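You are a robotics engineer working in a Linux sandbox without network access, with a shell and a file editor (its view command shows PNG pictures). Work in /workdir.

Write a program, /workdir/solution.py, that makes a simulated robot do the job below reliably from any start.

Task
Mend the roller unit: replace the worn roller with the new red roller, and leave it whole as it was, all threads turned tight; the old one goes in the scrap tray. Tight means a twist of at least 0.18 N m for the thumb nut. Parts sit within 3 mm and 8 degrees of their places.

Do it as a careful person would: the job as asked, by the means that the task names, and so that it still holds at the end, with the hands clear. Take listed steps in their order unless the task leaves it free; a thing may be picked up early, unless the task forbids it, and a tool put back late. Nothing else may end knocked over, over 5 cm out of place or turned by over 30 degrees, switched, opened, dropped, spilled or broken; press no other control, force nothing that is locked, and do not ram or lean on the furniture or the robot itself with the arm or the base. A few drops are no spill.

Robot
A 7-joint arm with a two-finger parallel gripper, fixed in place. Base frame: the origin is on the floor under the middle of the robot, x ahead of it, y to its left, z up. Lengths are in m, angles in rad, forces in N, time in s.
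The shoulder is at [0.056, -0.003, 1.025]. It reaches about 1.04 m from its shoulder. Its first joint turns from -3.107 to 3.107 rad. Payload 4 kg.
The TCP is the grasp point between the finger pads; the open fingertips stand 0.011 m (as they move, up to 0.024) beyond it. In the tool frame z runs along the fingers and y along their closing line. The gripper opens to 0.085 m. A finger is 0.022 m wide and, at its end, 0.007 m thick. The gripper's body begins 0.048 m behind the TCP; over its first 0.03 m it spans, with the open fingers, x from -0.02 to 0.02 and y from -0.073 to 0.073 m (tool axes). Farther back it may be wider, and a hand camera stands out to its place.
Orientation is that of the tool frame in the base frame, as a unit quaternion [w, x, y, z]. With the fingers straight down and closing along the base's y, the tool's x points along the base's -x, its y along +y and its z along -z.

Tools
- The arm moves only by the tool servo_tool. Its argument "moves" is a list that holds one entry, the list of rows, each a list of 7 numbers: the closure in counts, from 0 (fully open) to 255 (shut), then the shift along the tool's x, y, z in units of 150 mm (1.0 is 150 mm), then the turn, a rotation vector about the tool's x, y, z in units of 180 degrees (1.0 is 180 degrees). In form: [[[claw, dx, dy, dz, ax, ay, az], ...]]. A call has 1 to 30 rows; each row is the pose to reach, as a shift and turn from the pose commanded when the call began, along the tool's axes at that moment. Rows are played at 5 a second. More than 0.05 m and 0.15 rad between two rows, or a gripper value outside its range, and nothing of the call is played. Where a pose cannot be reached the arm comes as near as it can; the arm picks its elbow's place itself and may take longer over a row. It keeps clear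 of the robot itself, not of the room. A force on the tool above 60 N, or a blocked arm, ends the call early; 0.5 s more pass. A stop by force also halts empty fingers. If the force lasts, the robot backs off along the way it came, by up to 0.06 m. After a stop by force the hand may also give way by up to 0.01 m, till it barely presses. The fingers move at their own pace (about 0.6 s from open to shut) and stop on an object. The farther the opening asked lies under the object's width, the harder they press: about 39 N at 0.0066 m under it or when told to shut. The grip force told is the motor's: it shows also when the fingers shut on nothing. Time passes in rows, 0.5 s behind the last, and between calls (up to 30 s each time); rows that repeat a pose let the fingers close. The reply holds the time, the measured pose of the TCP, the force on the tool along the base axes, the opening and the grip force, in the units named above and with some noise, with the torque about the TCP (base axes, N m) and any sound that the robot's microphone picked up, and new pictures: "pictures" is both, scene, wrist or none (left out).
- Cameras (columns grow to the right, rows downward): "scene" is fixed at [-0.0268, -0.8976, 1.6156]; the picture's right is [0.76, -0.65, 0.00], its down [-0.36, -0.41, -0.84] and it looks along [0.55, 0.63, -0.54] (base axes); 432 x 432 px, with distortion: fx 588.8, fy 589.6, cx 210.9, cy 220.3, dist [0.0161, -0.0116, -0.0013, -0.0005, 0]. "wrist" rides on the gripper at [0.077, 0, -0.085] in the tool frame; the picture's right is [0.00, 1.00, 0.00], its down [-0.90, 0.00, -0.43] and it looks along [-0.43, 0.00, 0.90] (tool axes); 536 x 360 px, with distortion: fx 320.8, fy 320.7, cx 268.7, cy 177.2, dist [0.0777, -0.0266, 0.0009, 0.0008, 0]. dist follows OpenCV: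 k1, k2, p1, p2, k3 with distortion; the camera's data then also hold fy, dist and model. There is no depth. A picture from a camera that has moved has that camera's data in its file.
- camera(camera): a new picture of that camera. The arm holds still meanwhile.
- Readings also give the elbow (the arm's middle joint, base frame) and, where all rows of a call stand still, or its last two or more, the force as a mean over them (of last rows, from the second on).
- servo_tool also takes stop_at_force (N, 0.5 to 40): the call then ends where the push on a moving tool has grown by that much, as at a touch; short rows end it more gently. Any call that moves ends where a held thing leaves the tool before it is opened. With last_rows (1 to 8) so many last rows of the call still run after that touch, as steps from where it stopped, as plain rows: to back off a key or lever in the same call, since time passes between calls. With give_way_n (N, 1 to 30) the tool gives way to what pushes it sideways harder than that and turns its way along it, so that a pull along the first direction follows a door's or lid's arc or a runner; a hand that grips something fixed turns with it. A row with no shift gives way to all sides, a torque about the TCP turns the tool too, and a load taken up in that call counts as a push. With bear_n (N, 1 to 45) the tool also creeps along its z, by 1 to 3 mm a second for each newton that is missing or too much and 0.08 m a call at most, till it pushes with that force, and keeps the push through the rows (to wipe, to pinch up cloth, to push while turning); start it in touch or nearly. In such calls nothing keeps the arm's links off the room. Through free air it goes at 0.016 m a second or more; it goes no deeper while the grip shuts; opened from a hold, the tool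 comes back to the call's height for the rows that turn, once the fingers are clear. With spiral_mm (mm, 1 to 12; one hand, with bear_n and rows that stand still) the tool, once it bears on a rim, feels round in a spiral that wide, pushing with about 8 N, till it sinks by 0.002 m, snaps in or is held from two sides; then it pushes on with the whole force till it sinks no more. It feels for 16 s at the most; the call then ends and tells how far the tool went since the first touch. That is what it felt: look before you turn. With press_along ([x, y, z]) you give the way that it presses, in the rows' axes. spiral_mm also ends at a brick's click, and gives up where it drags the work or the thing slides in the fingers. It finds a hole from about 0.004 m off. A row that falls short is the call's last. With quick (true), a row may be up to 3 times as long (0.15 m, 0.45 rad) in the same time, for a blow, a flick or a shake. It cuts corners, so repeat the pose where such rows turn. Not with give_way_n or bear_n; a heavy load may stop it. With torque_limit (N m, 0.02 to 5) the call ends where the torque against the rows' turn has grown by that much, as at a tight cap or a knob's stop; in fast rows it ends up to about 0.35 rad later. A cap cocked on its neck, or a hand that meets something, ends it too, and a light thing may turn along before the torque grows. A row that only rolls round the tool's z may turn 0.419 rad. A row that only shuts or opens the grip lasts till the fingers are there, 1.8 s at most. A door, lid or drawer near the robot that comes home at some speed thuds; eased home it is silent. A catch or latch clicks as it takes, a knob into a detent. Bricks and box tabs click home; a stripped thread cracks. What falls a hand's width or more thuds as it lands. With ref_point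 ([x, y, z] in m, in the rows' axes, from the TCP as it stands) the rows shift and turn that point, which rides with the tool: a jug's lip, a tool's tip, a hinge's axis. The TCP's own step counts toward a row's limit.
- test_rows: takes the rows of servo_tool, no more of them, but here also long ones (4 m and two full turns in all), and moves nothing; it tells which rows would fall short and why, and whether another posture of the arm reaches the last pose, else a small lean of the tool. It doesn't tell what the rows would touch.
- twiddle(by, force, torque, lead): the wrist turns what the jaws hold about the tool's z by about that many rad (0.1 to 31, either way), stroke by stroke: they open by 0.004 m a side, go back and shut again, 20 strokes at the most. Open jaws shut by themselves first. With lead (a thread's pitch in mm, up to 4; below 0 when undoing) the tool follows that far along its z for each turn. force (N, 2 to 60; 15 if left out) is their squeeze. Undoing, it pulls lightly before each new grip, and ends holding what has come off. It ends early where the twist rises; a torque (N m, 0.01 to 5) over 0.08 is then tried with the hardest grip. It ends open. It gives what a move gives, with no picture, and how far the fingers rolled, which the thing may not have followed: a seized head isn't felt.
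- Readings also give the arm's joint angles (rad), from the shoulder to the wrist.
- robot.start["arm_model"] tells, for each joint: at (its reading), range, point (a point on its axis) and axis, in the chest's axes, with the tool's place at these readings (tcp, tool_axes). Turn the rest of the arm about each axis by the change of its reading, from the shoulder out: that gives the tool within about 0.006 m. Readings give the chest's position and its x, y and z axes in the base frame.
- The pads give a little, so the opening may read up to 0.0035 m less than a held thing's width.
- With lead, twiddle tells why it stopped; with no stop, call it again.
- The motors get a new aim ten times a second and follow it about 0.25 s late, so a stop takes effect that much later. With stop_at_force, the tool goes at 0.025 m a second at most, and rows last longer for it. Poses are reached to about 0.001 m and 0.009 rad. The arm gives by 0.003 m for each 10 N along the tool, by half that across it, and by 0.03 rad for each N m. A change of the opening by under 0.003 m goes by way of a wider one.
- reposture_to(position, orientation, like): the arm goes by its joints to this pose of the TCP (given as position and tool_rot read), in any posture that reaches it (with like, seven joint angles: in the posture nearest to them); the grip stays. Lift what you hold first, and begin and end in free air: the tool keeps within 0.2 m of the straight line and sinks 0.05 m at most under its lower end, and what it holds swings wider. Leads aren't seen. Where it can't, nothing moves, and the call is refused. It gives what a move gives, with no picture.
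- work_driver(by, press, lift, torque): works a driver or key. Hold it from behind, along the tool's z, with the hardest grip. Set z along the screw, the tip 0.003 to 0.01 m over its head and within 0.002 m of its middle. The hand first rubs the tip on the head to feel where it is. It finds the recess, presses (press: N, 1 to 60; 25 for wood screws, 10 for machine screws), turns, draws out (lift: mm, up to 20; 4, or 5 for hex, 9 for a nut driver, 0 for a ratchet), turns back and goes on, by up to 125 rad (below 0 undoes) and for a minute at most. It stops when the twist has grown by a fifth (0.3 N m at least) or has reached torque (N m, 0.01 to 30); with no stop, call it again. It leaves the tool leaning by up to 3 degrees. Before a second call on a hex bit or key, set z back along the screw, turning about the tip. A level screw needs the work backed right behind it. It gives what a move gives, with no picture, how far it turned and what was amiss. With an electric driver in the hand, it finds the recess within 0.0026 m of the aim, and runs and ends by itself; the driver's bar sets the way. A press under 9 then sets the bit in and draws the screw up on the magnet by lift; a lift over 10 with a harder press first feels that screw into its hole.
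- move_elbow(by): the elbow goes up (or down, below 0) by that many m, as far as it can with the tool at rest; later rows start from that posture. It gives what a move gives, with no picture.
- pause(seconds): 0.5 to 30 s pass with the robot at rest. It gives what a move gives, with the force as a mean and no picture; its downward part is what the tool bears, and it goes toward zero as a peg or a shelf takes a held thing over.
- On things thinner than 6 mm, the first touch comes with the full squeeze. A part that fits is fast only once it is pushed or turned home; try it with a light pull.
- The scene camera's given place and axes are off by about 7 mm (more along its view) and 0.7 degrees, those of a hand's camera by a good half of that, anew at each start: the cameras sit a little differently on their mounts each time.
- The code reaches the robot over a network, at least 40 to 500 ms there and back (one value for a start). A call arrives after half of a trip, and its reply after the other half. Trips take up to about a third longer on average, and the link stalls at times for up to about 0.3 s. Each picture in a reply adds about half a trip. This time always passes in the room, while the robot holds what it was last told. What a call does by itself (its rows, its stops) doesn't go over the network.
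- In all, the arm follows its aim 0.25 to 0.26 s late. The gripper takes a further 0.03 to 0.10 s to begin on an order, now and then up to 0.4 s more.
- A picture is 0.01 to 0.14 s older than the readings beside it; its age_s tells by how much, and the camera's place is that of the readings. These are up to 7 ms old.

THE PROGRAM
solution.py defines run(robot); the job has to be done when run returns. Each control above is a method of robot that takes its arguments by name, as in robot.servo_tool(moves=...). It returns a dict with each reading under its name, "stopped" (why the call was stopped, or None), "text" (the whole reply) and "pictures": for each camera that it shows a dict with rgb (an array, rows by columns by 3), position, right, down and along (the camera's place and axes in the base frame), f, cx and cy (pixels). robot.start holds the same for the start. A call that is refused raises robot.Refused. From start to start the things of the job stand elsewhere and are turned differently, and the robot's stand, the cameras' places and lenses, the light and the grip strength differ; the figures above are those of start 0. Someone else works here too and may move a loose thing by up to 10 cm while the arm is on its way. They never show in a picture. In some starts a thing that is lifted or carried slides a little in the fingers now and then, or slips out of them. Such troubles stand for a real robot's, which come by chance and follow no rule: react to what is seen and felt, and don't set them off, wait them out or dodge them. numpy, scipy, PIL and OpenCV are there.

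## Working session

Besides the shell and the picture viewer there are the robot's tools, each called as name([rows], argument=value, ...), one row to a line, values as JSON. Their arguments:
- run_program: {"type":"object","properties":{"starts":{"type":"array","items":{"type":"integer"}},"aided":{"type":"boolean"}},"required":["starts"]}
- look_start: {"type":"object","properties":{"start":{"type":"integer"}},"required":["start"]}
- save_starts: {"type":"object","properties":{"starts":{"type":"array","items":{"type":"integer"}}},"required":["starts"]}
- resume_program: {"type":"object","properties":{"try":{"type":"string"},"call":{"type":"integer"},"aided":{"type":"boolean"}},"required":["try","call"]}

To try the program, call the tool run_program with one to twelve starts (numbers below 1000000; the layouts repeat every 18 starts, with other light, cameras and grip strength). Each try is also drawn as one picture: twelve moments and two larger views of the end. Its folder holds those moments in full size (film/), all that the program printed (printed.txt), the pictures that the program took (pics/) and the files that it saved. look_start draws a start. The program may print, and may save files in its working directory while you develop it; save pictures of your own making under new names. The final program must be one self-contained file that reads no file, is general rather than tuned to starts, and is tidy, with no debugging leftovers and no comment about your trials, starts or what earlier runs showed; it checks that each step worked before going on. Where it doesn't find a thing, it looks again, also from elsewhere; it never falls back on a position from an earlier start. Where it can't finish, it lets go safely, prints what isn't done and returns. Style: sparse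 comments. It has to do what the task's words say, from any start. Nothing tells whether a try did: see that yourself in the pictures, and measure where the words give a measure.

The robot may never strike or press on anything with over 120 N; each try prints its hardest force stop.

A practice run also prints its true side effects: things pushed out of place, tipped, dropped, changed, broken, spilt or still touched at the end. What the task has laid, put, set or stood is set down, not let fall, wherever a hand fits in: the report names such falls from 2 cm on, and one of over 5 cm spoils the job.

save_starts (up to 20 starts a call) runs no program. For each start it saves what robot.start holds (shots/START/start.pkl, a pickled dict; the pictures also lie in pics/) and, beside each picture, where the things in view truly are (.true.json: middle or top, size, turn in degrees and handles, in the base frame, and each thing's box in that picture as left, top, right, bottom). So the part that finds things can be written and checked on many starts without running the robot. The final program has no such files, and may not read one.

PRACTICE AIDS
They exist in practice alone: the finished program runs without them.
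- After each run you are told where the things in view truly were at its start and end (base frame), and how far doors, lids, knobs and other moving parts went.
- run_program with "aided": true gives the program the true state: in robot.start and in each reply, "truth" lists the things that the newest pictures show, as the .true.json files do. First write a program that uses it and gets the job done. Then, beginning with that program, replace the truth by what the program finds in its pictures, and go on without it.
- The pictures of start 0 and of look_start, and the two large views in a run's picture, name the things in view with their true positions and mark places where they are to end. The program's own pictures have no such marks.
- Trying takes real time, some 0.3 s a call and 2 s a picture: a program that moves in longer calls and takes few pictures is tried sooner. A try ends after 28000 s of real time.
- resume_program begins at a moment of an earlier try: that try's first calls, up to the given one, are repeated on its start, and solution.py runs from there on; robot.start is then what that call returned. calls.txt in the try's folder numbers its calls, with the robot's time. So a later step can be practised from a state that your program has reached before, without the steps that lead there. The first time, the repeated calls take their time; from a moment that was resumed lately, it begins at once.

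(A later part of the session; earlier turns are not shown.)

View /tmp/b.png

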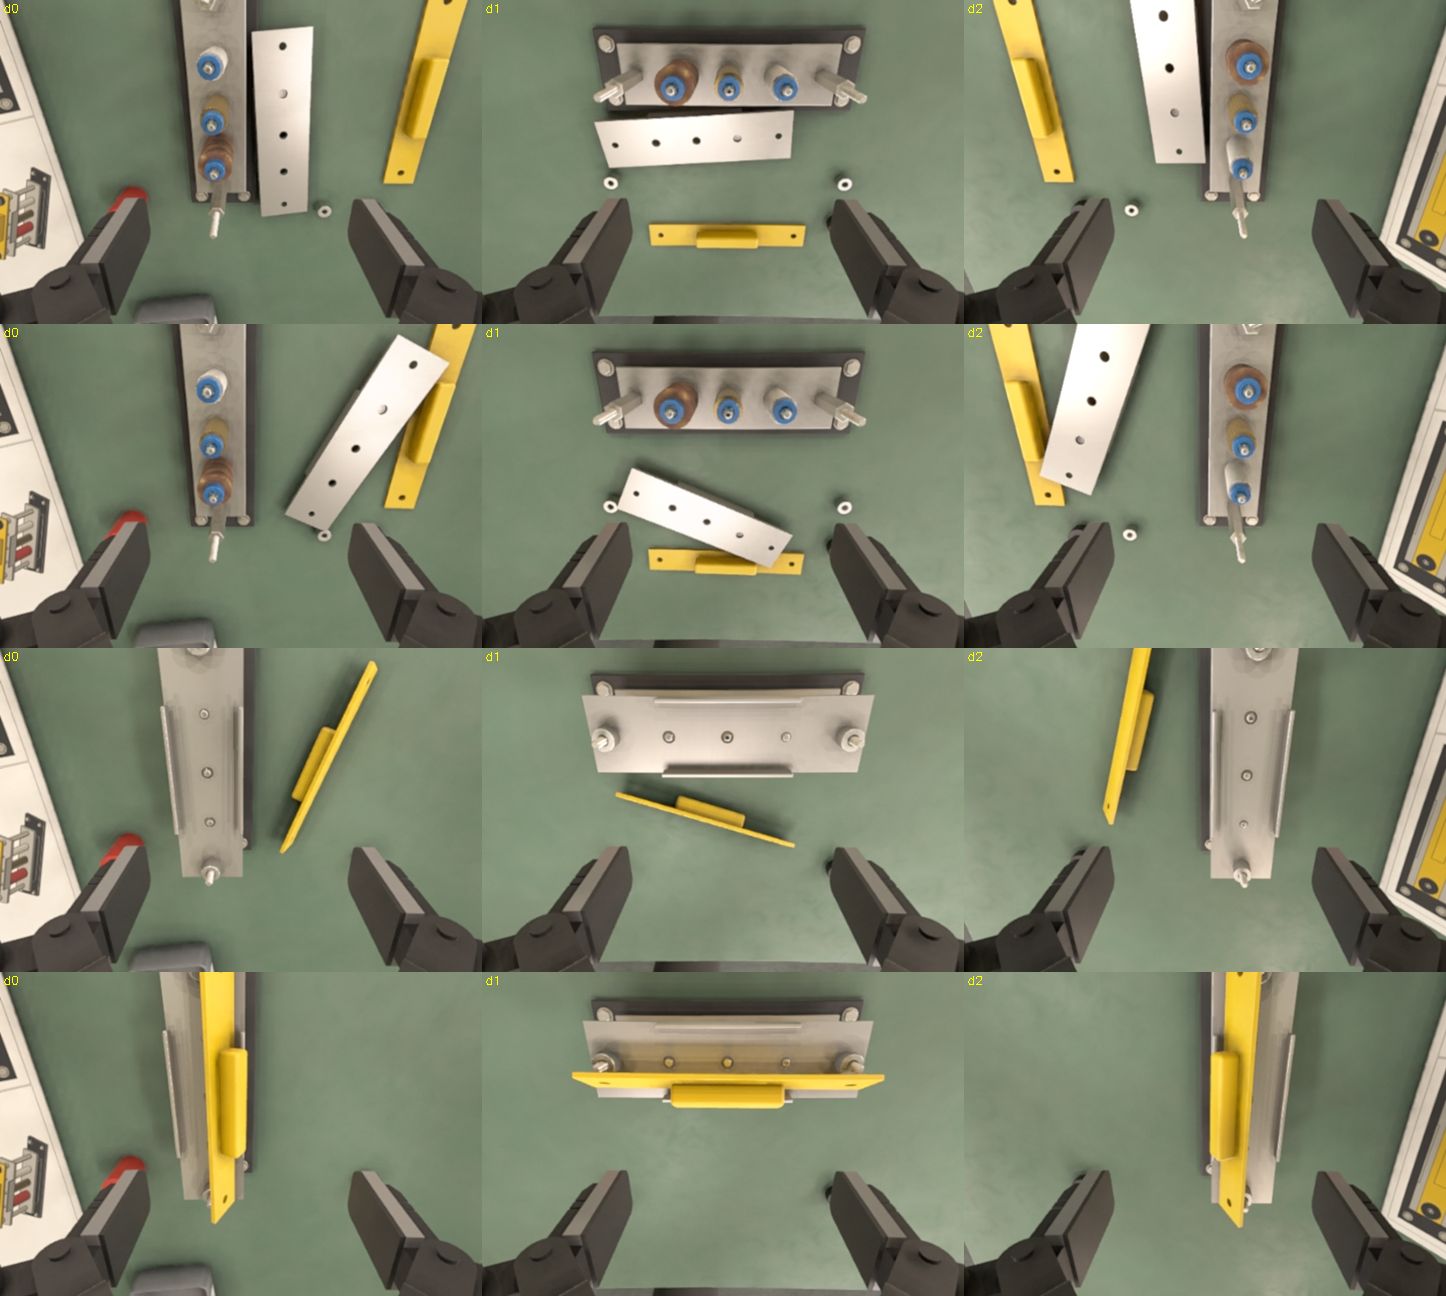

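```bash
cd /workdir; wc -l dev/src/*.py; cat dev/src/0_head.py dev/src/1_view.py
```

```text
  164 dev/src/0_head.py
  165 dev/src/1_view.py
  251 dev/src/2_parts.py
  136 dev/src/3_arm.py
   59 dev/src/4_bench.py
  669 dev/src/5_job.py
 1444 total
"""Replace the worn roller of the roller unit.

The unit is stripped onto the bench and built up again in the leaflet's order.
Parts are found by fitting their outlines to pictures of the hand camera, whose
mounting error is measured on the unit itself.
"""
from dataclasses import dataclass, replace
from functools import cache
from itertools import product
from typing import Callable

import cv2
import numpy as np
from scipy.optimize import least_squares
from scipy.spatial.transform import Rotation

PI = np.pi
UP = np.array([0.0, 0.0, 1.0])


class Trouble(Exception):
    """The job cannot go on."""


class Mishap(Trouble):
    """A step went wrong and may be tried again."""


class Slip(Mishap):
    """The held part has left the fingers."""


# ---------------------------------------------------------------- geometry

def vec(*values):
    return np.array(values, float)


def norm(v):
    return np.linalg.norm(v, axis=-1)


def turn(rotvec):
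    return cv2.Rodrigues(np.asarray(rotvec, float))[0]


def spin(angle):
    return turn(UP * angle)


def rotvec_of(matrix):
    return Rotation.from_matrix(matrix).as_rotvec()


def wrap(angle, period=2 * PI):
    return (angle + period / 2) % period - period / 2


def lattice(radius, step):
    """Level offsets within a radius, the nearest first."""
    ticks = step * np.arange(-int(radius / step), int(radius / step) + 1)
    points = np.stack(np.meshgrid(ticks, ticks, [0.0]), -1).reshape(-1, 3)
    points = points[norm(points) <= radius]
    return points[np.argsort(norm(points), kind="stable")]


@dataclass
class Pose:
    p: np.ndarray
    R: np.ndarray

    def out(self, local):
        return np.asarray(local) @ self.R.T + self.p

    def into(self, world):
        return (np.asarray(world) - self.p) @ self.R

    def __mul__(self, other):
        return Pose(self.out(other.p), self.R @ other.R)

    def inverse(self):
        return Pose(-self.p @ self.R, self.R.T)

    def shifted(self, shift):
        return Pose(self.p + shift, self.R)

    def way_to(self, other, step):
        """Poses up to the other one, at most this angle apart."""
        angles = rotvec_of(self.R.T @ other.R)
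        shares = np.linspace(0, 1, 2 + int(norm(angles) / step))[1:]
        return [Pose(self.p + k * (other.p - self.p), self.R @ turn(k * angles)) for k in shares]

    @property
    def heading(self):
        return float(np.arctan2(self.R[1, 0], self.R[0, 0]))


class Box:
    def __init__(self, frame, low, high):
        low, high = vec(*low), vec(*high)
        self.pose, self.half = Pose(frame.out((low + high) / 2), frame.R), np.abs(high - low) / 2
        self.top = self.pose.p[2] + np.abs(frame.R[2]) @ self.half

    def distance(self, points):
        d = np.abs(self.pose.into(points)) - self.half
        return norm(np.maximum(d, 0)) + np.minimum(d.max(-1), 0)

    def plan_distance(self, points):
        return self.distance(points + (self.pose.p[2] - points[..., 2:]) * UP)

    def hides(self, eye, points):
        a = self.pose.into(eye)
        d = self.pose.into(points) - a + 1e-12
        t0, t1 = (-self.half - a) / d, (self.half - a) / d
        enter, leave = np.minimum(t0, t1).max(-1), np.maximum(t0, t1).min(-1)
        return (enter < leave) & (leave > 0) & (enter < 1 - 0.002 / norm(d))

    def points(self, step):
        ticks = [np.linspace(-h, h, 2 + int(2 * h / step)) for h in self.half]
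        return self.pose.out(np.stack(np.meshgrid(*ticks), -1).reshape(-1, 3))


def block(half_x, half_y, height, x=0.0, y=0.0):
    return (x - half_x, y - half_y, 0.0), (x + half_x, y + half_y, height)


# ---------------------------------------------------------------- the hand

WIDEST = 0.0855
ORIGIN = Pose(np.zeros(3), np.eye(3))


def tool_axes(yaw, pitch=0.0):
    """Fingers down. At yaw 0 they close along y; pitch lifts the camera's side."""
    return spin(yaw) @ turn([0, pitch, 0]) @ np.diag([-1.0, 1.0, -1.0])


def yaw_of(axes):
    return float(np.arctan2(-axes[0, 1], axes[1, 1]))


def fingertip(gap):
    """How far the fingertips stand beyond the TCP."""
    return float(np.interp(gap, [0, 0.016, 0.032, 0.045, 0.057, 0.07, 0.085],
                           [0.024, 0.0242, 0.0233, 0.0218, 0.0198, 0.0165, 0.011]))


@cache
def hand_points(gap):
    """Points that fill the fingers, gripper, wrist and camera, in the tool frame."""
    h, tip = gap / 2, fingertip(gap)
    # z, inner y, outer y, half thickness
    sections = np.array([(-0.25, 0, 0.047, 0.047), (-0.1, 0, 0.066, 0.04),
                         (-0.063, 0, 0.064 + h / 5, 0.038), (-0.048, 0, 0.05 + h / 1.8, 0.02),
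                         (tip - 0.047, h, h + 0.031, 0.02), (tip - 0.037, h, h + 0.017, 0.011),
                         (tip - 0.008, h, h + 0.012, 0.011), (tip, h, h + 0.0075, 0.011)])
    points = [Box(ORIGIN, (0.04, -0.045, -0.11), (0.1, 0.045, -0.07)).points(0.02)]
    for z in np.r_[-0.25:-0.1:0.03, sections[1:, 0], tip - vec(0.004, 0.015, 0.025, 0.054)]:
        inner, outer, thick = (np.interp(z, sections[:, 0], column) for column in sections.T[1:])
        x, y = np.linspace(-thick, thick, 3 + int(thick / 0.005)), np.linspace(inner, outer, 3 + int(thick / 0.007))
        points.append(np.stack(np.meshgrid(x, np.r_[y, -y], z), -1).reshape(-1, 3))
    return np.vstack(points)


# ---------------------------------------------------------------- pictures

def sample(image, uv):
    flat = np.ascontiguousarray(uv, np.float32).reshape(-1, 2)
    padded = np.zeros((len(flat) // 4096 + 1) * 8192, np.float32).reshape(-1, 2)
    padded[:len(flat)] = flat
    values = cv2.remap(image, padded.reshape(-1, 4096, 2), None, cv2.INTER_LINEAR)
    return values.reshape(len(padded), -1)[:len(flat)].reshape(uv.shape[:-1] + image.shape[2:])


def camera_pose(picture):
    u, _, vt = np.linalg.svd(np.array([picture[k] for k in ("right", "down", "along")], float).T)
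    return Pose(vec(*picture["position"]), u @ vt)


class View:
    """A picture of the hand camera; eye is that camera's pose in the tool frame."""

    def __init__(self, picture, tool, gap, eye):
        rgb = picture["rgb"].astype(np.float32)
        self.focal = vec(picture["f"], picture.get("fy", picture["f"]))
        self.centre = vec(picture["cx"], picture["cy"])
        self.dist = vec(*picture.get("dist", np.zeros(5)))
        self.cam = self.given = tool * eye
        tone = cv2.GaussianBlur(np.sqrt(rgb + 4) * 16, (0, 0), 0.7)
        self.gx = cv2.Scharr(tone, cv2.CV_32F, 1, 0) / 32
        self.gy = cv2.Scharr(tone, cv2.CV_32F, 0, 1) / 32
        xx, yy, xy = (self.gx ** 2).mean(2), (self.gy ** 2).mean(2), (self.gx * self.gy).mean(2)
        self.grain = max(0.8, 3 * float(np.sqrt(np.percentile(xx + yy, 35))))
        self.slant = np.dstack([xx - yy, 2 * xy]) / (xx + yy + self.grain ** 2)[..., None]
        fingers = self.finger_mask(rgb.shape[:2], tool, gap)
        self.open = np.pad(1 - fingers[3:-3, 3:-3], 3).astype(np.float32)
        self.colour = self.classify(rgb, fingers > 0)

    def finger_mask(self, shape, tool, gap):
        mask, half, tip = np.zeros(shape, np.uint8), gap / 2, fingertip(gap)
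        links = ((0.0115, 0.008, 0.0), (0.009, 0.016, 0.006), (0.016, 0.03, 0.04), (0.02, 0.045, 0.055))
        for side, (thick, outer, back) in product((-1, 1), links):
            link = Box(tool, (-thick, side * half, -0.06), (thick, side * (half + outer), tip - back))
            cv2.fillConvexPoly(mask, cv2.convexHull(self.project(link.points(0.01)).round().astype(np.int32)), 1)
        return mask

    def classify(self, rgb, fingers):
        tone = np.log(cv2.GaussianBlur(rgb, (0, 0), 1.0) + 6)
        # The fingers are a neutral grey: they give the white balance.
        tone -= np.median(tone[fingers] - tone[fingers][:, 1:2], axis=0)
        r, g, b = tone.transpose(2, 0, 1)
        green = (g - r > 0.07) & (g - b > 0.04) & (g - (r + b) / 2 > 0.08)
        level = np.median(g[green] if green.any() else g)
        masks = {"bench": green & (g > level - 0.75),
                 "yellow": (g - b > 0.6) & (r - g > 0) & (r - g < 0.45) & (r > level - 0.35),
                 "red": (r - g > 0.65) & (g - b < 0.33),
                 "blue": (b - r > 0.45) & (b - g > 0.15),
                 "brown": (r - g > 0.2) & (r - g < 0.65) & (g - b > 0.12) & (g - b < 0.55)}
        masks["grey"] = ~(masks["bench"] | masks["yellow"] | masks["red"] | masks["blue"])
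        masks["black"] = masks["grey"] & (g < level - 0.1)
        return {name: mask * self.open for name, mask in masks.items()}

    def correct(self, mount):
        self.cam = self.given * Pose(mount[:3], turn(mount[3:]))

    def project(self, points):
        c = self.cam.into(points)
        depth = np.maximum(c[..., 2], 1e-3)
        x, y = np.clip(c[..., 0] / depth, -1.3, 1.3), np.clip(c[..., 1] / depth, -1.0, 1.0)
        k1, k2, p1, p2, k3 = self.dist
        r2 = x * x + y * y
        k = 1 + r2 * (k1 + r2 * (k2 + r2 * k3))
        return np.stack([x * k + 2 * p1 * x * y + p2 * (r2 + 2 * x * x),
                         y * k + p1 * (r2 + 2 * y * y) + 2 * p2 * x * y], -1) * self.focal + self.centre

    def sees(self, points, blockers=()):
        seen = sample(self.open, self.project(points)) > 0.9
        for blocker in blockers:
            seen &= ~blocker.hides(self.cam.p, points)
        return seen

    def share(self, colour, points):
        """How much of the points (last axis but one) has the colour; little if few are in view."""
        uv = self.project(points)
        seen = np.maximum(sample(self.open, uv).mean(-1), 0.5)
        return sample(self.colour[colour], uv).mean(-1) / seen

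    def normals(self, points, tangents):
        uv = self.project(points)
        t = self.project(points + tangents * 1e-4) - uv
        t /= norm(t)[..., None] + 1e-12
        return uv, np.stack([-t[..., 1], t[..., 0]], -1)

    def agreement(self, uv, n):
        """Per point, near 1 where the picture has an edge with this normal."""
        s = sample(self.slant, uv)
        return s[..., 0] * (n[..., 0] ** 2 - n[..., 1] ** 2) + s[..., 1] * 2 * n[..., 0] * n[..., 1]

    def find_edges(self, uv, n, reach):
        """The nearest clear edge across each outline point: pixel, normal, weight."""
        steps = np.arange(-reach - 0.5, reach + 0.6, 0.25)
        grid = uv[:, None] + steps[None, :, None] * n[:, None]
        gx, gy, nx, ny = sample(self.gx, grid), sample(self.gy, grid), n[:, None, 0:1], n[:, None, 1:2]
        across = ((gx * nx + gy * ny) ** 2).mean(-1)
        along = ((gy * nx - gx * ny) ** 2).mean(-1)
        strength = np.sqrt(across)
        inner = strength[:, 1:-1]
        peak = (inner >= strength[:, :-2]) & (inner > strength[:, 2:]) & (across > 3 * along)[:, 1:-1]
        clear = inner / (inner + 2 * self.grain)
        merit = peak * (inner > 0.7 * self.grain) * clear * np.exp(-0.5 * (steps[1:-1] / reach) ** 2)
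        row, best = np.arange(len(uv)), merit.argmax(1) + 1
        a, b, c = (strength[row, best + k] for k in (-1, 0, 1))
        shift = steps[best] + 0.25 * np.clip((a - c) / (2 * (a - 2 * b + c) - 1e-9), -0.5, 0.5)
        return uv + shift[:, None] * n, n, (merit.max(1) > 0) * clear[row, best - 1]

    def trace(self, outline, pose, blockers=()):
        """The outline's visible points in the part's frame, with their pixels and normals."""
        edges = outline(pose.into(self.cam.p))
        edges = edges[self.sees(pose.out(edges[:, :3]), blockers)]
        return edges[:, :3], *self.normals(pose.out(edges[:, :3]), edges[:, 3:] @ pose.R.T)

    def support(self, outline, pose, blockers=()):
        points, uv, n = self.trace(outline, pose, blockers)
        return float(self.agreement(uv, n).sum()) / max(len(points), 50)

    def align(self, outline, pose, shifts, turns=(0.0,), blockers=()):
        """The best support among these shifts and turns about the vertical, and its pose."""
        best = (0.0, pose)
        for angle in turns:
            turned = Pose(pose.p, spin(angle) @ pose.R)
            points, _, n = self.trace(outline, turned, blockers)
            if len(points) >= 30:
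                some = np.linspace(0, len(points) - 1, min(len(points), 120)).astype(int)
                scores = self.agreement(self.project(turned.out(points[some]) + shifts[:, None]), n[some]).mean(1)
                if scores.max() > best[0]:
                    best = (float(scores.max()), turned.shifted(shifts[scores.argmax()]))
        return best


def fit(views, outline, pose, freedom, axes=np.eye(3), blockers=(), reaches=(3, 2, 1.5), mount=None):
    """Move a pose onto the pictures' edges, along and about the axes as far as freedom allows.

    A correction of the camera's mount, if given, is refined in place along with it."""
    spread = np.r_[freedom, [0.004] * 3 + [0.01] * 3 if mount is not None else []]

    def moved(x):
        d = x * spread
        if mount is not None:
            mount[:] = d[6:]
            for view in views:
                view.correct(mount)
        return Pose(pose.p + axes @ d[:3], turn(axes @ d[3:6]) @ pose.R)

    def misfit(x, found, scale):
        now, errors = moved(x), [x]
        for view, points, pixels, normals, weight in found:
            off = ((view.project(now.out(points)) - pixels) * normals).sum(1) / scale
            errors.append(weight * np.sign(off) * np.sqrt(np.log1p(off ** 2)))
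        return np.concatenate(errors)

    x = np.r_[np.zeros(6), mount / spread[6:] if mount is not None else []]
    for reach in reaches:
        now = moved(x)
        traces = [(view, *view.trace(outline, now, blockers)) for view in views]
        found = [(view, points, *view.find_edges(uv, n, reach)) for view, points, uv, n in traces if len(points)]
        x = least_squares(misfit, x, args=(found, reach / 4), max_nfev=20).x
    return moved(x)
```

```bash
cd /workdir; cat dev/src/2_parts.py dev/src/3_arm.py
```

```text
# ---------------------------------------------------------------- the parts
# An outline gives the edges that an eye sees, as rows of point and tangent. It is
# in the part's frame: origin in the middle of the foot, x along the length.

def circle(radius, z, x=0.0, y=0.0):
    a = np.linspace(0, 2 * PI, max(12, int(2 * PI * radius / 0.0012)), endpoint=False)
    c, s = np.cos(a), np.sin(a)
    return np.c_[x + radius * c, y + radius * s, z + 0 * a, -s, c, 0 * a]


def line(a, b, step=0.003):
    a, b = vec(*a), vec(*b)
    n = max(2, int(norm(b - a) / step))
    return np.c_[a + np.outer((np.arange(n) + 0.5) / n, b - a), np.tile((b - a) / norm(b - a), (n, 1))]


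def slab(half_x, half_y, low, high, eye):
    """The lower edge of a side that faces the eye, else the upper."""
    edges = []
    for sign in (-1, 1):
        z = low if sign * eye[1] > half_y else high
        edges.append(line((-half_x, sign * half_y, z), (half_x, sign * half_y, z)))
        z = low if sign * eye[0] > half_x else high
        edges.append(line((sign * half_x, -half_y, z), (sign * half_x, half_y, z), 0.0015))
    return np.vstack(edges)


def tube(radius, rings, low, high, eye):
    edges = []
    for z, facing in ((high, eye[2] > high), (low, eye[2] < low)):
        rim = circle(radius, z)
        edges += [rim, *(circle(r, z) for r in rings)] if facing else [rim[rim[:, :2] @ eye[:2] > radius ** 2]]
    distance = norm(eye[:2])
    if distance > 1.5 * radius:
        for side in (-1, 1):
            a = np.arctan2(eye[1], eye[0]) + side * np.arccos(radius / distance)
            x, y = radius * np.cos(a), radius * np.sin(a)
            edges.append(line((x, y, low), (x, y, high), 0.0018))
    return np.vstack(edges)


def nut_outline(eye):
    if eye[2] > 0:
        return tube(0.0135, [0.0033], 0.005, 0.017, eye)
    return np.vstack([tube(0.0135, [], 0.005, 0.017, eye), circle(0.0088, 0), circle(0.0033, 0)])


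def sleeve_outline(eye):
    bevel = circle(0.0068, 0.014)
    facing = (bevel[:, :2] @ eye[:2] > 0) & (eye[2] > 0.05)
    return np.vstack([tube(0.008, [0.0033], 0.0012, 0.0133, eye), bevel[facing]])


def collar_outline(eye):
    return tube(0.009, [0.0047], 0.0012, 0.0083, eye)


def roller_outline(eye):
    return tube(0.0158, [0.0075, 0.0046], 0, 0.05, eye)


def guard_outline(eye):
    handle = slab(HANDLE, 0.006, 0.005, 0.019, eye)
    holes = [circle(0.0036, 0.004, x) for x in STUDS]
    return np.vstack([slab(0.102, 0.017, 0, 0.004, eye), handle[handle[:, 3] == 0], *holes])


def plate_outline(eye):
    flange = slab(0.102, 0.028, 0, 0.005, eye)
    lips = [line((-0.05, y, 0.0165), (0.05, y, 0.0165)) for y in (-0.028, 0.028)]
    holes = [circle(0.0046, 0.005, x) for x in SHAFTS] + [circle(0.0036, 0.005, x) for x in STUDS]
    return np.vstack([flange[np.abs(flange[:, 0]) > 0.06], *lips, *holes])


def tray_outline(eye):
    rim = slab(0.07, 0.055, 0.038, 0.038, eye)
    return rim[(np.abs(rim[:, 0]) < 0.06) | (np.abs(rim[:, 1]) < 0.045)]


def unit_outline(eye):
    """The whole unit: guard, tops of the nuts, and the washers of the base."""
    guard = slab(0.102, 0.017, 0.105, 0.109, eye)
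    nuts = [circle(r, 0.126, x) for r, x in product((0.0135, 0.0032), STUDS)]
    washers = np.vstack([circle(0.0077, 0.007, x, y) for x, y in product((-0.118, 0.118), (-0.026, 0.026))])
    tower = Box(ORIGIN, *block(0.105, 0.031, 0.126))
    return np.vstack([guard[np.abs(guard[:, 0]) < 0.068], *nuts, washers[~tower.hides(eye, washers[:, :3])]])


@dataclass(eq=False)
class Part:
    name: str
    colour: str
    outline: Callable
    size: tuple             # half length, half width, height
    middle: float           # height of the middle of its bulk
    width: float = 0.0      # where it is gripped
    tips: float = 0.0       # fingertips above its foot when it is gripped
    seat: float = 0.0       # its foot above the bench when it is fitted
    station: float = 0.0    # its place along the unit
    berth: tuple = ()       # where it best waits, in the unit's frame
    blocks: tuple = ()
    pose: Pose = None
    lost: bool = False

    @property
    def round(self):
        return self.size[0] == self.size[1]

    @property
    def is_nut(self):
        return self.outline is nut_outline

    @property
    def upright(self):
        return self.pose.R[2, 2] > 0.9

    @property
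    def lying(self):
        return abs(self.pose.R[2, 2]) < 0.5

    def boxes(self, pose):
        return [Box(pose, *corners) for corners in self.blocks or [block(*self.size)]]

    def points(self, pose):
        return np.vstack([box.points(0.01) for box in self.boxes(pose)])

    def underside(self, pose):
        return self.points(pose)[:, 2].min()

    def settled(self, pose, level):
        """The rest that it tips into from this pose."""
        x, y, z = pose.R[:, 2]
        heading, tip = (np.arctan2(x, -y), PI / 2) if abs(z) < 0.7 else (pose.heading, 0 if z > 0 else PI)
        axes = spin(heading) @ turn([tip, 0, 0])
        rest = Pose(pose.out(UP * self.middle) - axes[:, 2] * self.middle, axes)
        return rest.shifted(UP * (level - self.underside(rest)))

    def contour(self, margin):
        """Points around the level section through its middle, this far outside of it."""
        x, y = self.size[0] + margin, self.size[1] + margin
        if self.round:
            return circle(x, 0)[::2, :3]
        corners = [(x, y, 0), (-x, y, 0), (-x, -y, 0), (x, -y, 0)]
        return np.vstack([line(corners[k - 1], corners[k], 0.012)[:, :3] for k in range(4)])

    def rests(self):
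        """The ways it can rest: its axes, and the height of its middle."""
        if not self.round:
            return [(np.eye(3), self.middle)]
        sides = np.arange(0, 2 * PI if self.is_nut else PI, PI / 16)
        rests = [(np.eye(3), self.middle)] + [(spin(a) @ turn([PI / 2, 0, 0]), self.size[0]) for a in sides]
        return rests + [(turn([PI, 0, 0]), self.size[2] - self.middle)] * self.is_nut


STUDS, STUD_TOP = (0.088, -0.088), 0.119
SHAFTS, SHAFT_TOP = (0.044, 0.0, -0.044), 0.094
THREAD_PITCH, THREAD_LENGTH = 0.001, 0.0065
BASE = block(0.129, 0.038, 0.007)
FRAME = [BASE, block(0.102, 0.028, 0.026),
         *(block(0.007, 0.007, 0.013, x, y) for x, y in product((-0.118, 0.118), (-0.026, 0.026))),
         *(block(0.006, 0.006, 0.086, x) for x in STUDS), *(block(0.003, 0.003, STUD_TOP, x) for x in STUDS),
         *(block(0.004, 0.004, SHAFT_TOP, x) for x in SHAFTS)]
HANDLE = 0.0375         # half the length of the guard's handle
TRAY_FLOOR = 0.004

NUT = Part("thumb nut", "black", nut_outline, (0.0135, 0.0135, 0.017), 0.011, 0.027, 0.0045, 0.109)
SLEEVE = Part("spacer sleeve", "grey", sleeve_outline, (0.008, 0.008, 0.014), 0.007, 0.016, 0.0025, 0.091)
COLLAR = Part("thrust collar", "blue", collar_outline, (0.009, 0.009, 0.009), 0.0045, 0.018, 0.002, 0.076)
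ROLLER = Part("red roller", "red", roller_outline, (0.016, 0.016, 0.05), 0.025, 0.032, 0.027, 0.026)
GUARD = Part("finger guard", "yellow", guard_outline, (0.102, 0.017, 0.02), 0.003, 0.016, 0.0065, 0.105,
             blocks=(block(0.102, 0.017, 0.004), block(HANDLE, 0.008, 0.02)))
PLATE = Part("top plate", "grey", plate_outline, (0.102, 0.028, 0.017), 0.004, 0.056, 0.0025, 0.086,
             blocks=(block(0.102, 0.028, 0.005), *(block(0.05, 0.0015, 0.017, 0, y) for y in (-0.0265, 0.0265))))
TRAY = Part("scrap tray", "grey", tray_outline, (0.07, 0.055, 0.038), 0.019,
            blocks=(block(0.067, 0.052, TRAY_FLOOR), *(block(0.002, 0.055, 0.038, x) for x in (-0.068, 0.068)),
                    *(block(0.07, 0.002, 0.038, 0, y) for y in (-0.053, 0.053))))


@dataclass
class Grasp:
    pose: Pose
    width: float
    opening: float
    room: float = 0.0

    @classmethod
    def of(cls, part, pose, yaw, pitch=0.0, width=None, spare=0.014, higher=0.0):
        width = width or part.width
        axes, tip, slant = tool_axes(yaw, pitch), fingertip(width), abs(np.sin(pitch))
        if pose.R[2, 2] > 0.9:
            ahead, depth = 0.0, 0.006
            pinch = pose.p + UP * (part.tips + higher + 0.011 * slant + depth * np.cos(pitch))
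        else:
            height = part.size[0] if abs(pose.R[2, 2]) < 0.5 else part.size[2] / 2
            ahead = -0.002 * np.sign(pitch)
            depth = min(0.014, (height - 0.0015 - higher - (0.011 - abs(ahead)) * slant) / np.cos(pitch))
            pinch = vec(*pose.out(UP * part.middle)[:2], part.underside(pose) + height)
        return cls(Pose(pinch - axes @ vec(ahead, 0, tip - depth), axes), width, min(width + spare, WIDEST))

    def points(self):
        return self.pose.out(hand_points(self.opening))

    def is_like(self, other):
        return norm(self.pose.p - other.pose.p) < 0.01 and norm(rotvec_of(self.pose.R.T @ other.pose.R)) < 0.2


SLIDING = (0.003, 0.003, 1e-5, 1e-5, 1e-5, 0.1)


def evidence(view, part, pose, blockers=()):
    """Edge support for a part in this pose, less where its colour is missing."""
    if any(box.distance(pose.out(UP * part.middle)) < 0.3 * min(part.size) for box in blockers if part.round):
        return 0.0
    inside = part.contour(-0.003) + UP * (part.size[2] if part.round and pose.R[2, 2] > 0.9 else part.middle)
    tint = min(1.0, float(view.share(part.colour, pose.out(inside))) / 0.4)
    return view.support(part.outline, pose, blockers) * tint


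def sightings(view, part, places, step, blockers=()):
    """Poses in which the picture shows a part resting at about one of the places, the likeliest first."""
    inside, outside, guesses = part.contour(-0.7 * min(step, 0.004)), part.contour(step), []
    for height in {height for _, height in part.rests()}:
        middles = places + UP * height
        middles = middles[view.share(part.colour, middles[:, None] + lattice(0.008, 0.004)) > 0.2]
        middles = middles[view.sees(middles, blockers)]
        if part.round:
            middles = middles[view.share(part.colour, middles[:, None] + inside) > 0.3]
            guesses += [(0, middle, axes) for middle in middles for axes, h in part.rests() if h == height]
            continue
        for axes in map(spin, np.arange(0, PI, step / part.size[0])):
            merit = view.share(part.colour, middles[:, None] + inside @ axes.T)
            good = np.flatnonzero(merit > 0.6)
            merit = merit[good] - 0.6 * view.share(part.colour, middles[good, None] + outside @ axes.T)
            guesses += [(m, middles[k], axes) for m, k in zip(merit, good) if m > 0.5]
    if not part.round:
        guesses = sorted(guesses, key=lambda guess: -guess[0])[:24]
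    pixel = (view.cam.p[2] - places[0, 2]) / view.focal[0] if guesses else 1.0
    shifts = lattice(step * (0.72 if part.round else 1.3), 1.5 * pixel)
    turns = (0.0,) if part.round else np.linspace(-0.5, 0.5, 5) * step / part.size[0]
    rough = [view.align(part.outline, Pose(middle - axes[:, 2] * part.middle, axes), shifts, turns)
             for _, middle, axes in guesses]
    found = []
    for score, pose in sorted(rough, key=lambda item: -item[0]):
        if score < 0.25 or len(found) == 8:
            break
        if all(norm(pose.p - other.p) > 0.006 or pose.R[:, 2] @ other.R[:, 2] < 0.7 for _, other in found):
            pose = fit([view], part.outline, pose, SLIDING, blockers=blockers)
            found.append((evidence(view, part, pose, blockers), pose))
    return sorted(found, key=lambda item: -item[0])


# ---------------------------------------------------------------- the arm

SHUT = 0.0
SWING = 1.9     # how far the wrist turns either way from its middle with the elbow at rest


class Arm:
    """Moves are paths of states: position, unwrapped yaw, and tilt from the vertical."""

    def __init__(self, robot):
        self.robot = robot
        model = robot.start["arm_model"]
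        shoulder, elbow, wrist = np.array(model["point"])[1::2]
        self.shoulder = shoulder + robot.start["chest position"]
        self.reach = norm(elbow - shoulder) + norm(wrist - elbow) - 0.008
        self.hand_length = norm(wrist - model["tcp"])
        self.holding = 0.0
        self.read(robot.start)
        self.opening = self.gap
        self.eye = self.pose.inverse() * camera_pose(robot.start["pictures"]["wrist"])

    def read(self, reply):
        w, x, y, z = reply["tool_rot"]
        self.reply, self.gap = reply, reply["finger_gap"]
        self.pose = self.aim = Pose(vec(*reply["position"]), Rotation.from_quat([x, y, z, w]).as_matrix())
        self.now = self.state(self.pose, reply["joint angles"][6])
        if self.holding and (self.gap < 0.4 * self.holding or "left the tool" in str(reply.get("stopped"))):
            self.holding = 0.0
            raise Slip("it slipped out of the fingers")
        return reply.get("stopped")

    def middle_yaw(self, position):
        x, y, _ = position - self.shoulder
        return PI + np.arctan2(y, x)

    def state(self, pose, wrist=0.0):
        near = self.middle_yaw(pose.p) + wrist
        yaw = near + wrap(yaw_of(pose.R) - near)
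        return np.r_[pose.p, yaw, rotvec_of(tool_axes(yaw).T @ pose.R)]

    @staticmethod
    def pose_of(state):
        return Pose(state[:3], tool_axes(state[3]) @ turn(state[4:]))

    def stretch(self, pose):
        return norm(pose.out(-UP * self.hand_length) - self.shoulder) / self.reach

    def reaches(self, pose):
        return (self.stretch(pose) <= 1 and norm((pose.p - self.shoulder)[:2]) > 0.24
                and abs(wrap(yaw_of(pose.R) - self.middle_yaw(pose.p))) < 2.6)

    def leaned(self, pose):
        """The pose, with the fingers pointing outwards as far as it takes to reach it."""
        axis = spin(self.middle_yaw(pose.p))[:, 1]
        for angle in np.arange(0, 0.8, 0.01):
            lean = Pose(pose.p, turn(axis * angle) @ pose.R)
            if self.stretch(lean) <= 1:
                break
        return lean

    def play(self, steps, **options):
        """Steps are poses in the frame of the last aim."""
        claw = float(np.clip(255 * (1 - self.opening / WIDEST), 0, 255))
        rows = [[claw, *map(float, shift / 0.15), *map(float, angles / PI)] for shift, angles in steps]
        aim = self.aim * Pose(steps[-1][0], turn(steps[-1][1]))
        stopped = self.read(self.robot.servo_tool(moves=[rows], **options))
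        # The arm misses each aim a little differently, so the aim is followed rather than read.
        miss = aim.inverse() * self.pose
        if not stopped and "bear_n" not in options and norm(miss.p) < 0.003 and norm(rotvec_of(miss.R)) < 0.02:
            trust = 0.4 * np.any(steps)
            self.aim = aim * Pose(trust * miss.p, turn(trust * rotvec_of(miss.R)))
        return stopped

    def stay(self, count=1, **options):
        return self.play([(np.zeros(3), np.zeros(3))] * count, **options)

    def follow(self, states, step=0.025, **options):
        """Returns why the arm stopped early, if it did."""
        path = [self.pose]
        for a, b in zip([self.now, *states], states):
            count = np.ceil(max(1, norm(b[:3] - a[:3]) / step, norm(b[3:] - a[3:]) / 0.12))
            for state in np.linspace(a, b, int(count) + 1)[1:]:
                pose = self.leaned(self.pose_of(state))
                path += path[-1].way_to(pose, 0.125)
        for first in range(1, len(path), 24):
            poses = path[first:first + 24]
            steps = [self.aim.inverse() * pose for pose in poses]
            stopped = self.play([(s.p, rotvec_of(s.R)) for s in steps], **options)
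            if stopped:
                return stopped
            if norm(self.pose.p - poses[-1].p) > 0.008 or norm(rotvec_of(self.pose.R.T @ poses[-1].R)) > 0.03:
                raise Mishap("the arm falls short")
        return None

    def feel(self, goal, force, step=0.002):
        """Move till the goal or a touch; True at a touch."""
        return bool(self.follow([self.state(goal, self.now[3] - self.middle_yaw(goal.p))], step, stop_at_force=force))

    def rise(self, height):
        self.feel(self.pose.shifted(UP * height), 20, 0.005)

    def settle(self, goal):
        for _ in range(3):
            if norm(self.pose.p - goal.p) < 0.0008 and norm(rotvec_of(self.pose.R.T @ goal.R)) < 0.008:
                return
            if self.follow([self.state(goal)], 0.01):
                raise Mishap("the hand met something")

    def fingers(self, opening):
        self.holding = 0.0
        if opening != self.opening:
            self.opening = opening
            self.stay(2)

    def roll(self, yaw, opening, rise=0.0, **options):
        """Set the fingers, then turn them to this yaw about their own axis."""
        shares = np.linspace(0, 1, 2 + int(abs(yaw - self.now[3]) / 0.41))[int(opening == self.opening):]
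        self.opening = opening
        return self.play([(-UP * rise * k, UP * (self.now[3] - yaw) * k) for k in shares], **options)

    def look(self):
        self.stay(pictures="wrist")
        return View(self.reply["pictures"]["wrist"], self.pose, self.gap, self.eye)

    def unfold(self, position):
        """Take up the working posture: elbow up, with the wrist free to turn either way."""
        x, y, z, w = Rotation.from_matrix(tool_axes(PI / 2)).as_quat()
        self.read(self.robot.reposture_to(position=list(position), orientation=[float(q) for q in (w, x, y, z)],
                                          like=[0.0, 0.3, 0.0, 1.3, 0.0, 1.5, -1.57]))

    def twiddle(self, **options):
        stopped = self.read(self.robot.twiddle(**options))
        self.opening = self.gap
        return stopped
```

```bash
cd /workdir; cat dev/src/4_bench.py
```

```text
# ---------------------------------------------------------------- the bench

class Bench:
    """What stands where. Ground never seen as bare bench counts as a steep, high obstacle."""

    CELL = 0.004

    def __init__(self, level):
        self.level = level
        self.unit = None
        self.parts = []
        self.fixed = []
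        self.cells = np.stack(np.meshgrid(np.arange(0.1, 1.2, self.CELL), np.arange(-0.8, 0.8, self.CELL), [0.0],
                                          indexing="ij"), -1)[:, :, 0]
        self.inland = np.full(self.cells.shape[:2], -1.0, np.float32)

    def chart(self, views):
        points = self.cells + UP * self.level
        bare = np.max([sample(view.colour["bench"], view.project(points)) for view in views], axis=0) > 0.9
        for box in self.obstacles():
            bare |= box.plan_distance(points) < 0.025
        bare = cv2.medianBlur(bare.astype(np.uint8), 5)
        self.inland = self.CELL * (cv2.distanceTransform(1 - bare, cv2.DIST_L2, 5)
                                   - cv2.distanceTransform(bare, cv2.DIST_L2, 5))

    def bare_around(self, points):
        """How far the known bench reaches around each point; below 0 off it."""
        return -sample(self.inland, (points[..., 1::-1] - self.cells[0, 0, 1::-1]) / self.CELL)

    def obstacles(self, without=None):
        placed = [part for part in self.parts if part is not without and part.pose and not part.lost]
        return self.fixed + [box for part in placed for box in part.boxes(part.pose)]

    def headroom(self, points, margin, obstacles):
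        """The least height of the points above whatever stands within the margin of them."""
        ground = self.level + np.clip(4 * (margin - self.bare_around(points)), 0, 0.29)
        for box in obstacles:
            near = (points[..., 2] < box.top + 0.05) & (norm((points - box.pose.p)[..., :2]) < norm(box.half) + margin)
            near[near] = box.plan_distance(points[near]) < margin
            ground[near] = np.maximum(ground[near], box.top)
        return (points[..., 2] - ground).min(-1)

    def places(self, part, near, radius, step):
        """Where the part could rest: on the bench, or on any broad flat top."""
        obstacles = self.obstacles(part)
        grid = lattice(radius, step) + vec(near[0], near[1], self.level)
        places = [grid[self.bare_around(grid) > -0.01]]
        for box in obstacles:
            if part.round and box.half[0] > 0.05 and box.half[1] > 0.015:
                places.append(grid[box.plan_distance(grid) < 0] + UP * (box.top - self.level))
        places = np.vstack(places)
        for box in obstacles:
            places = places[box.distance(places + UP * 0.003) > 0.002]
        return places

    def seat(self, part):
        return self.unit * Pose(vec(part.station, 0, part.seat), np.eye(3))
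```

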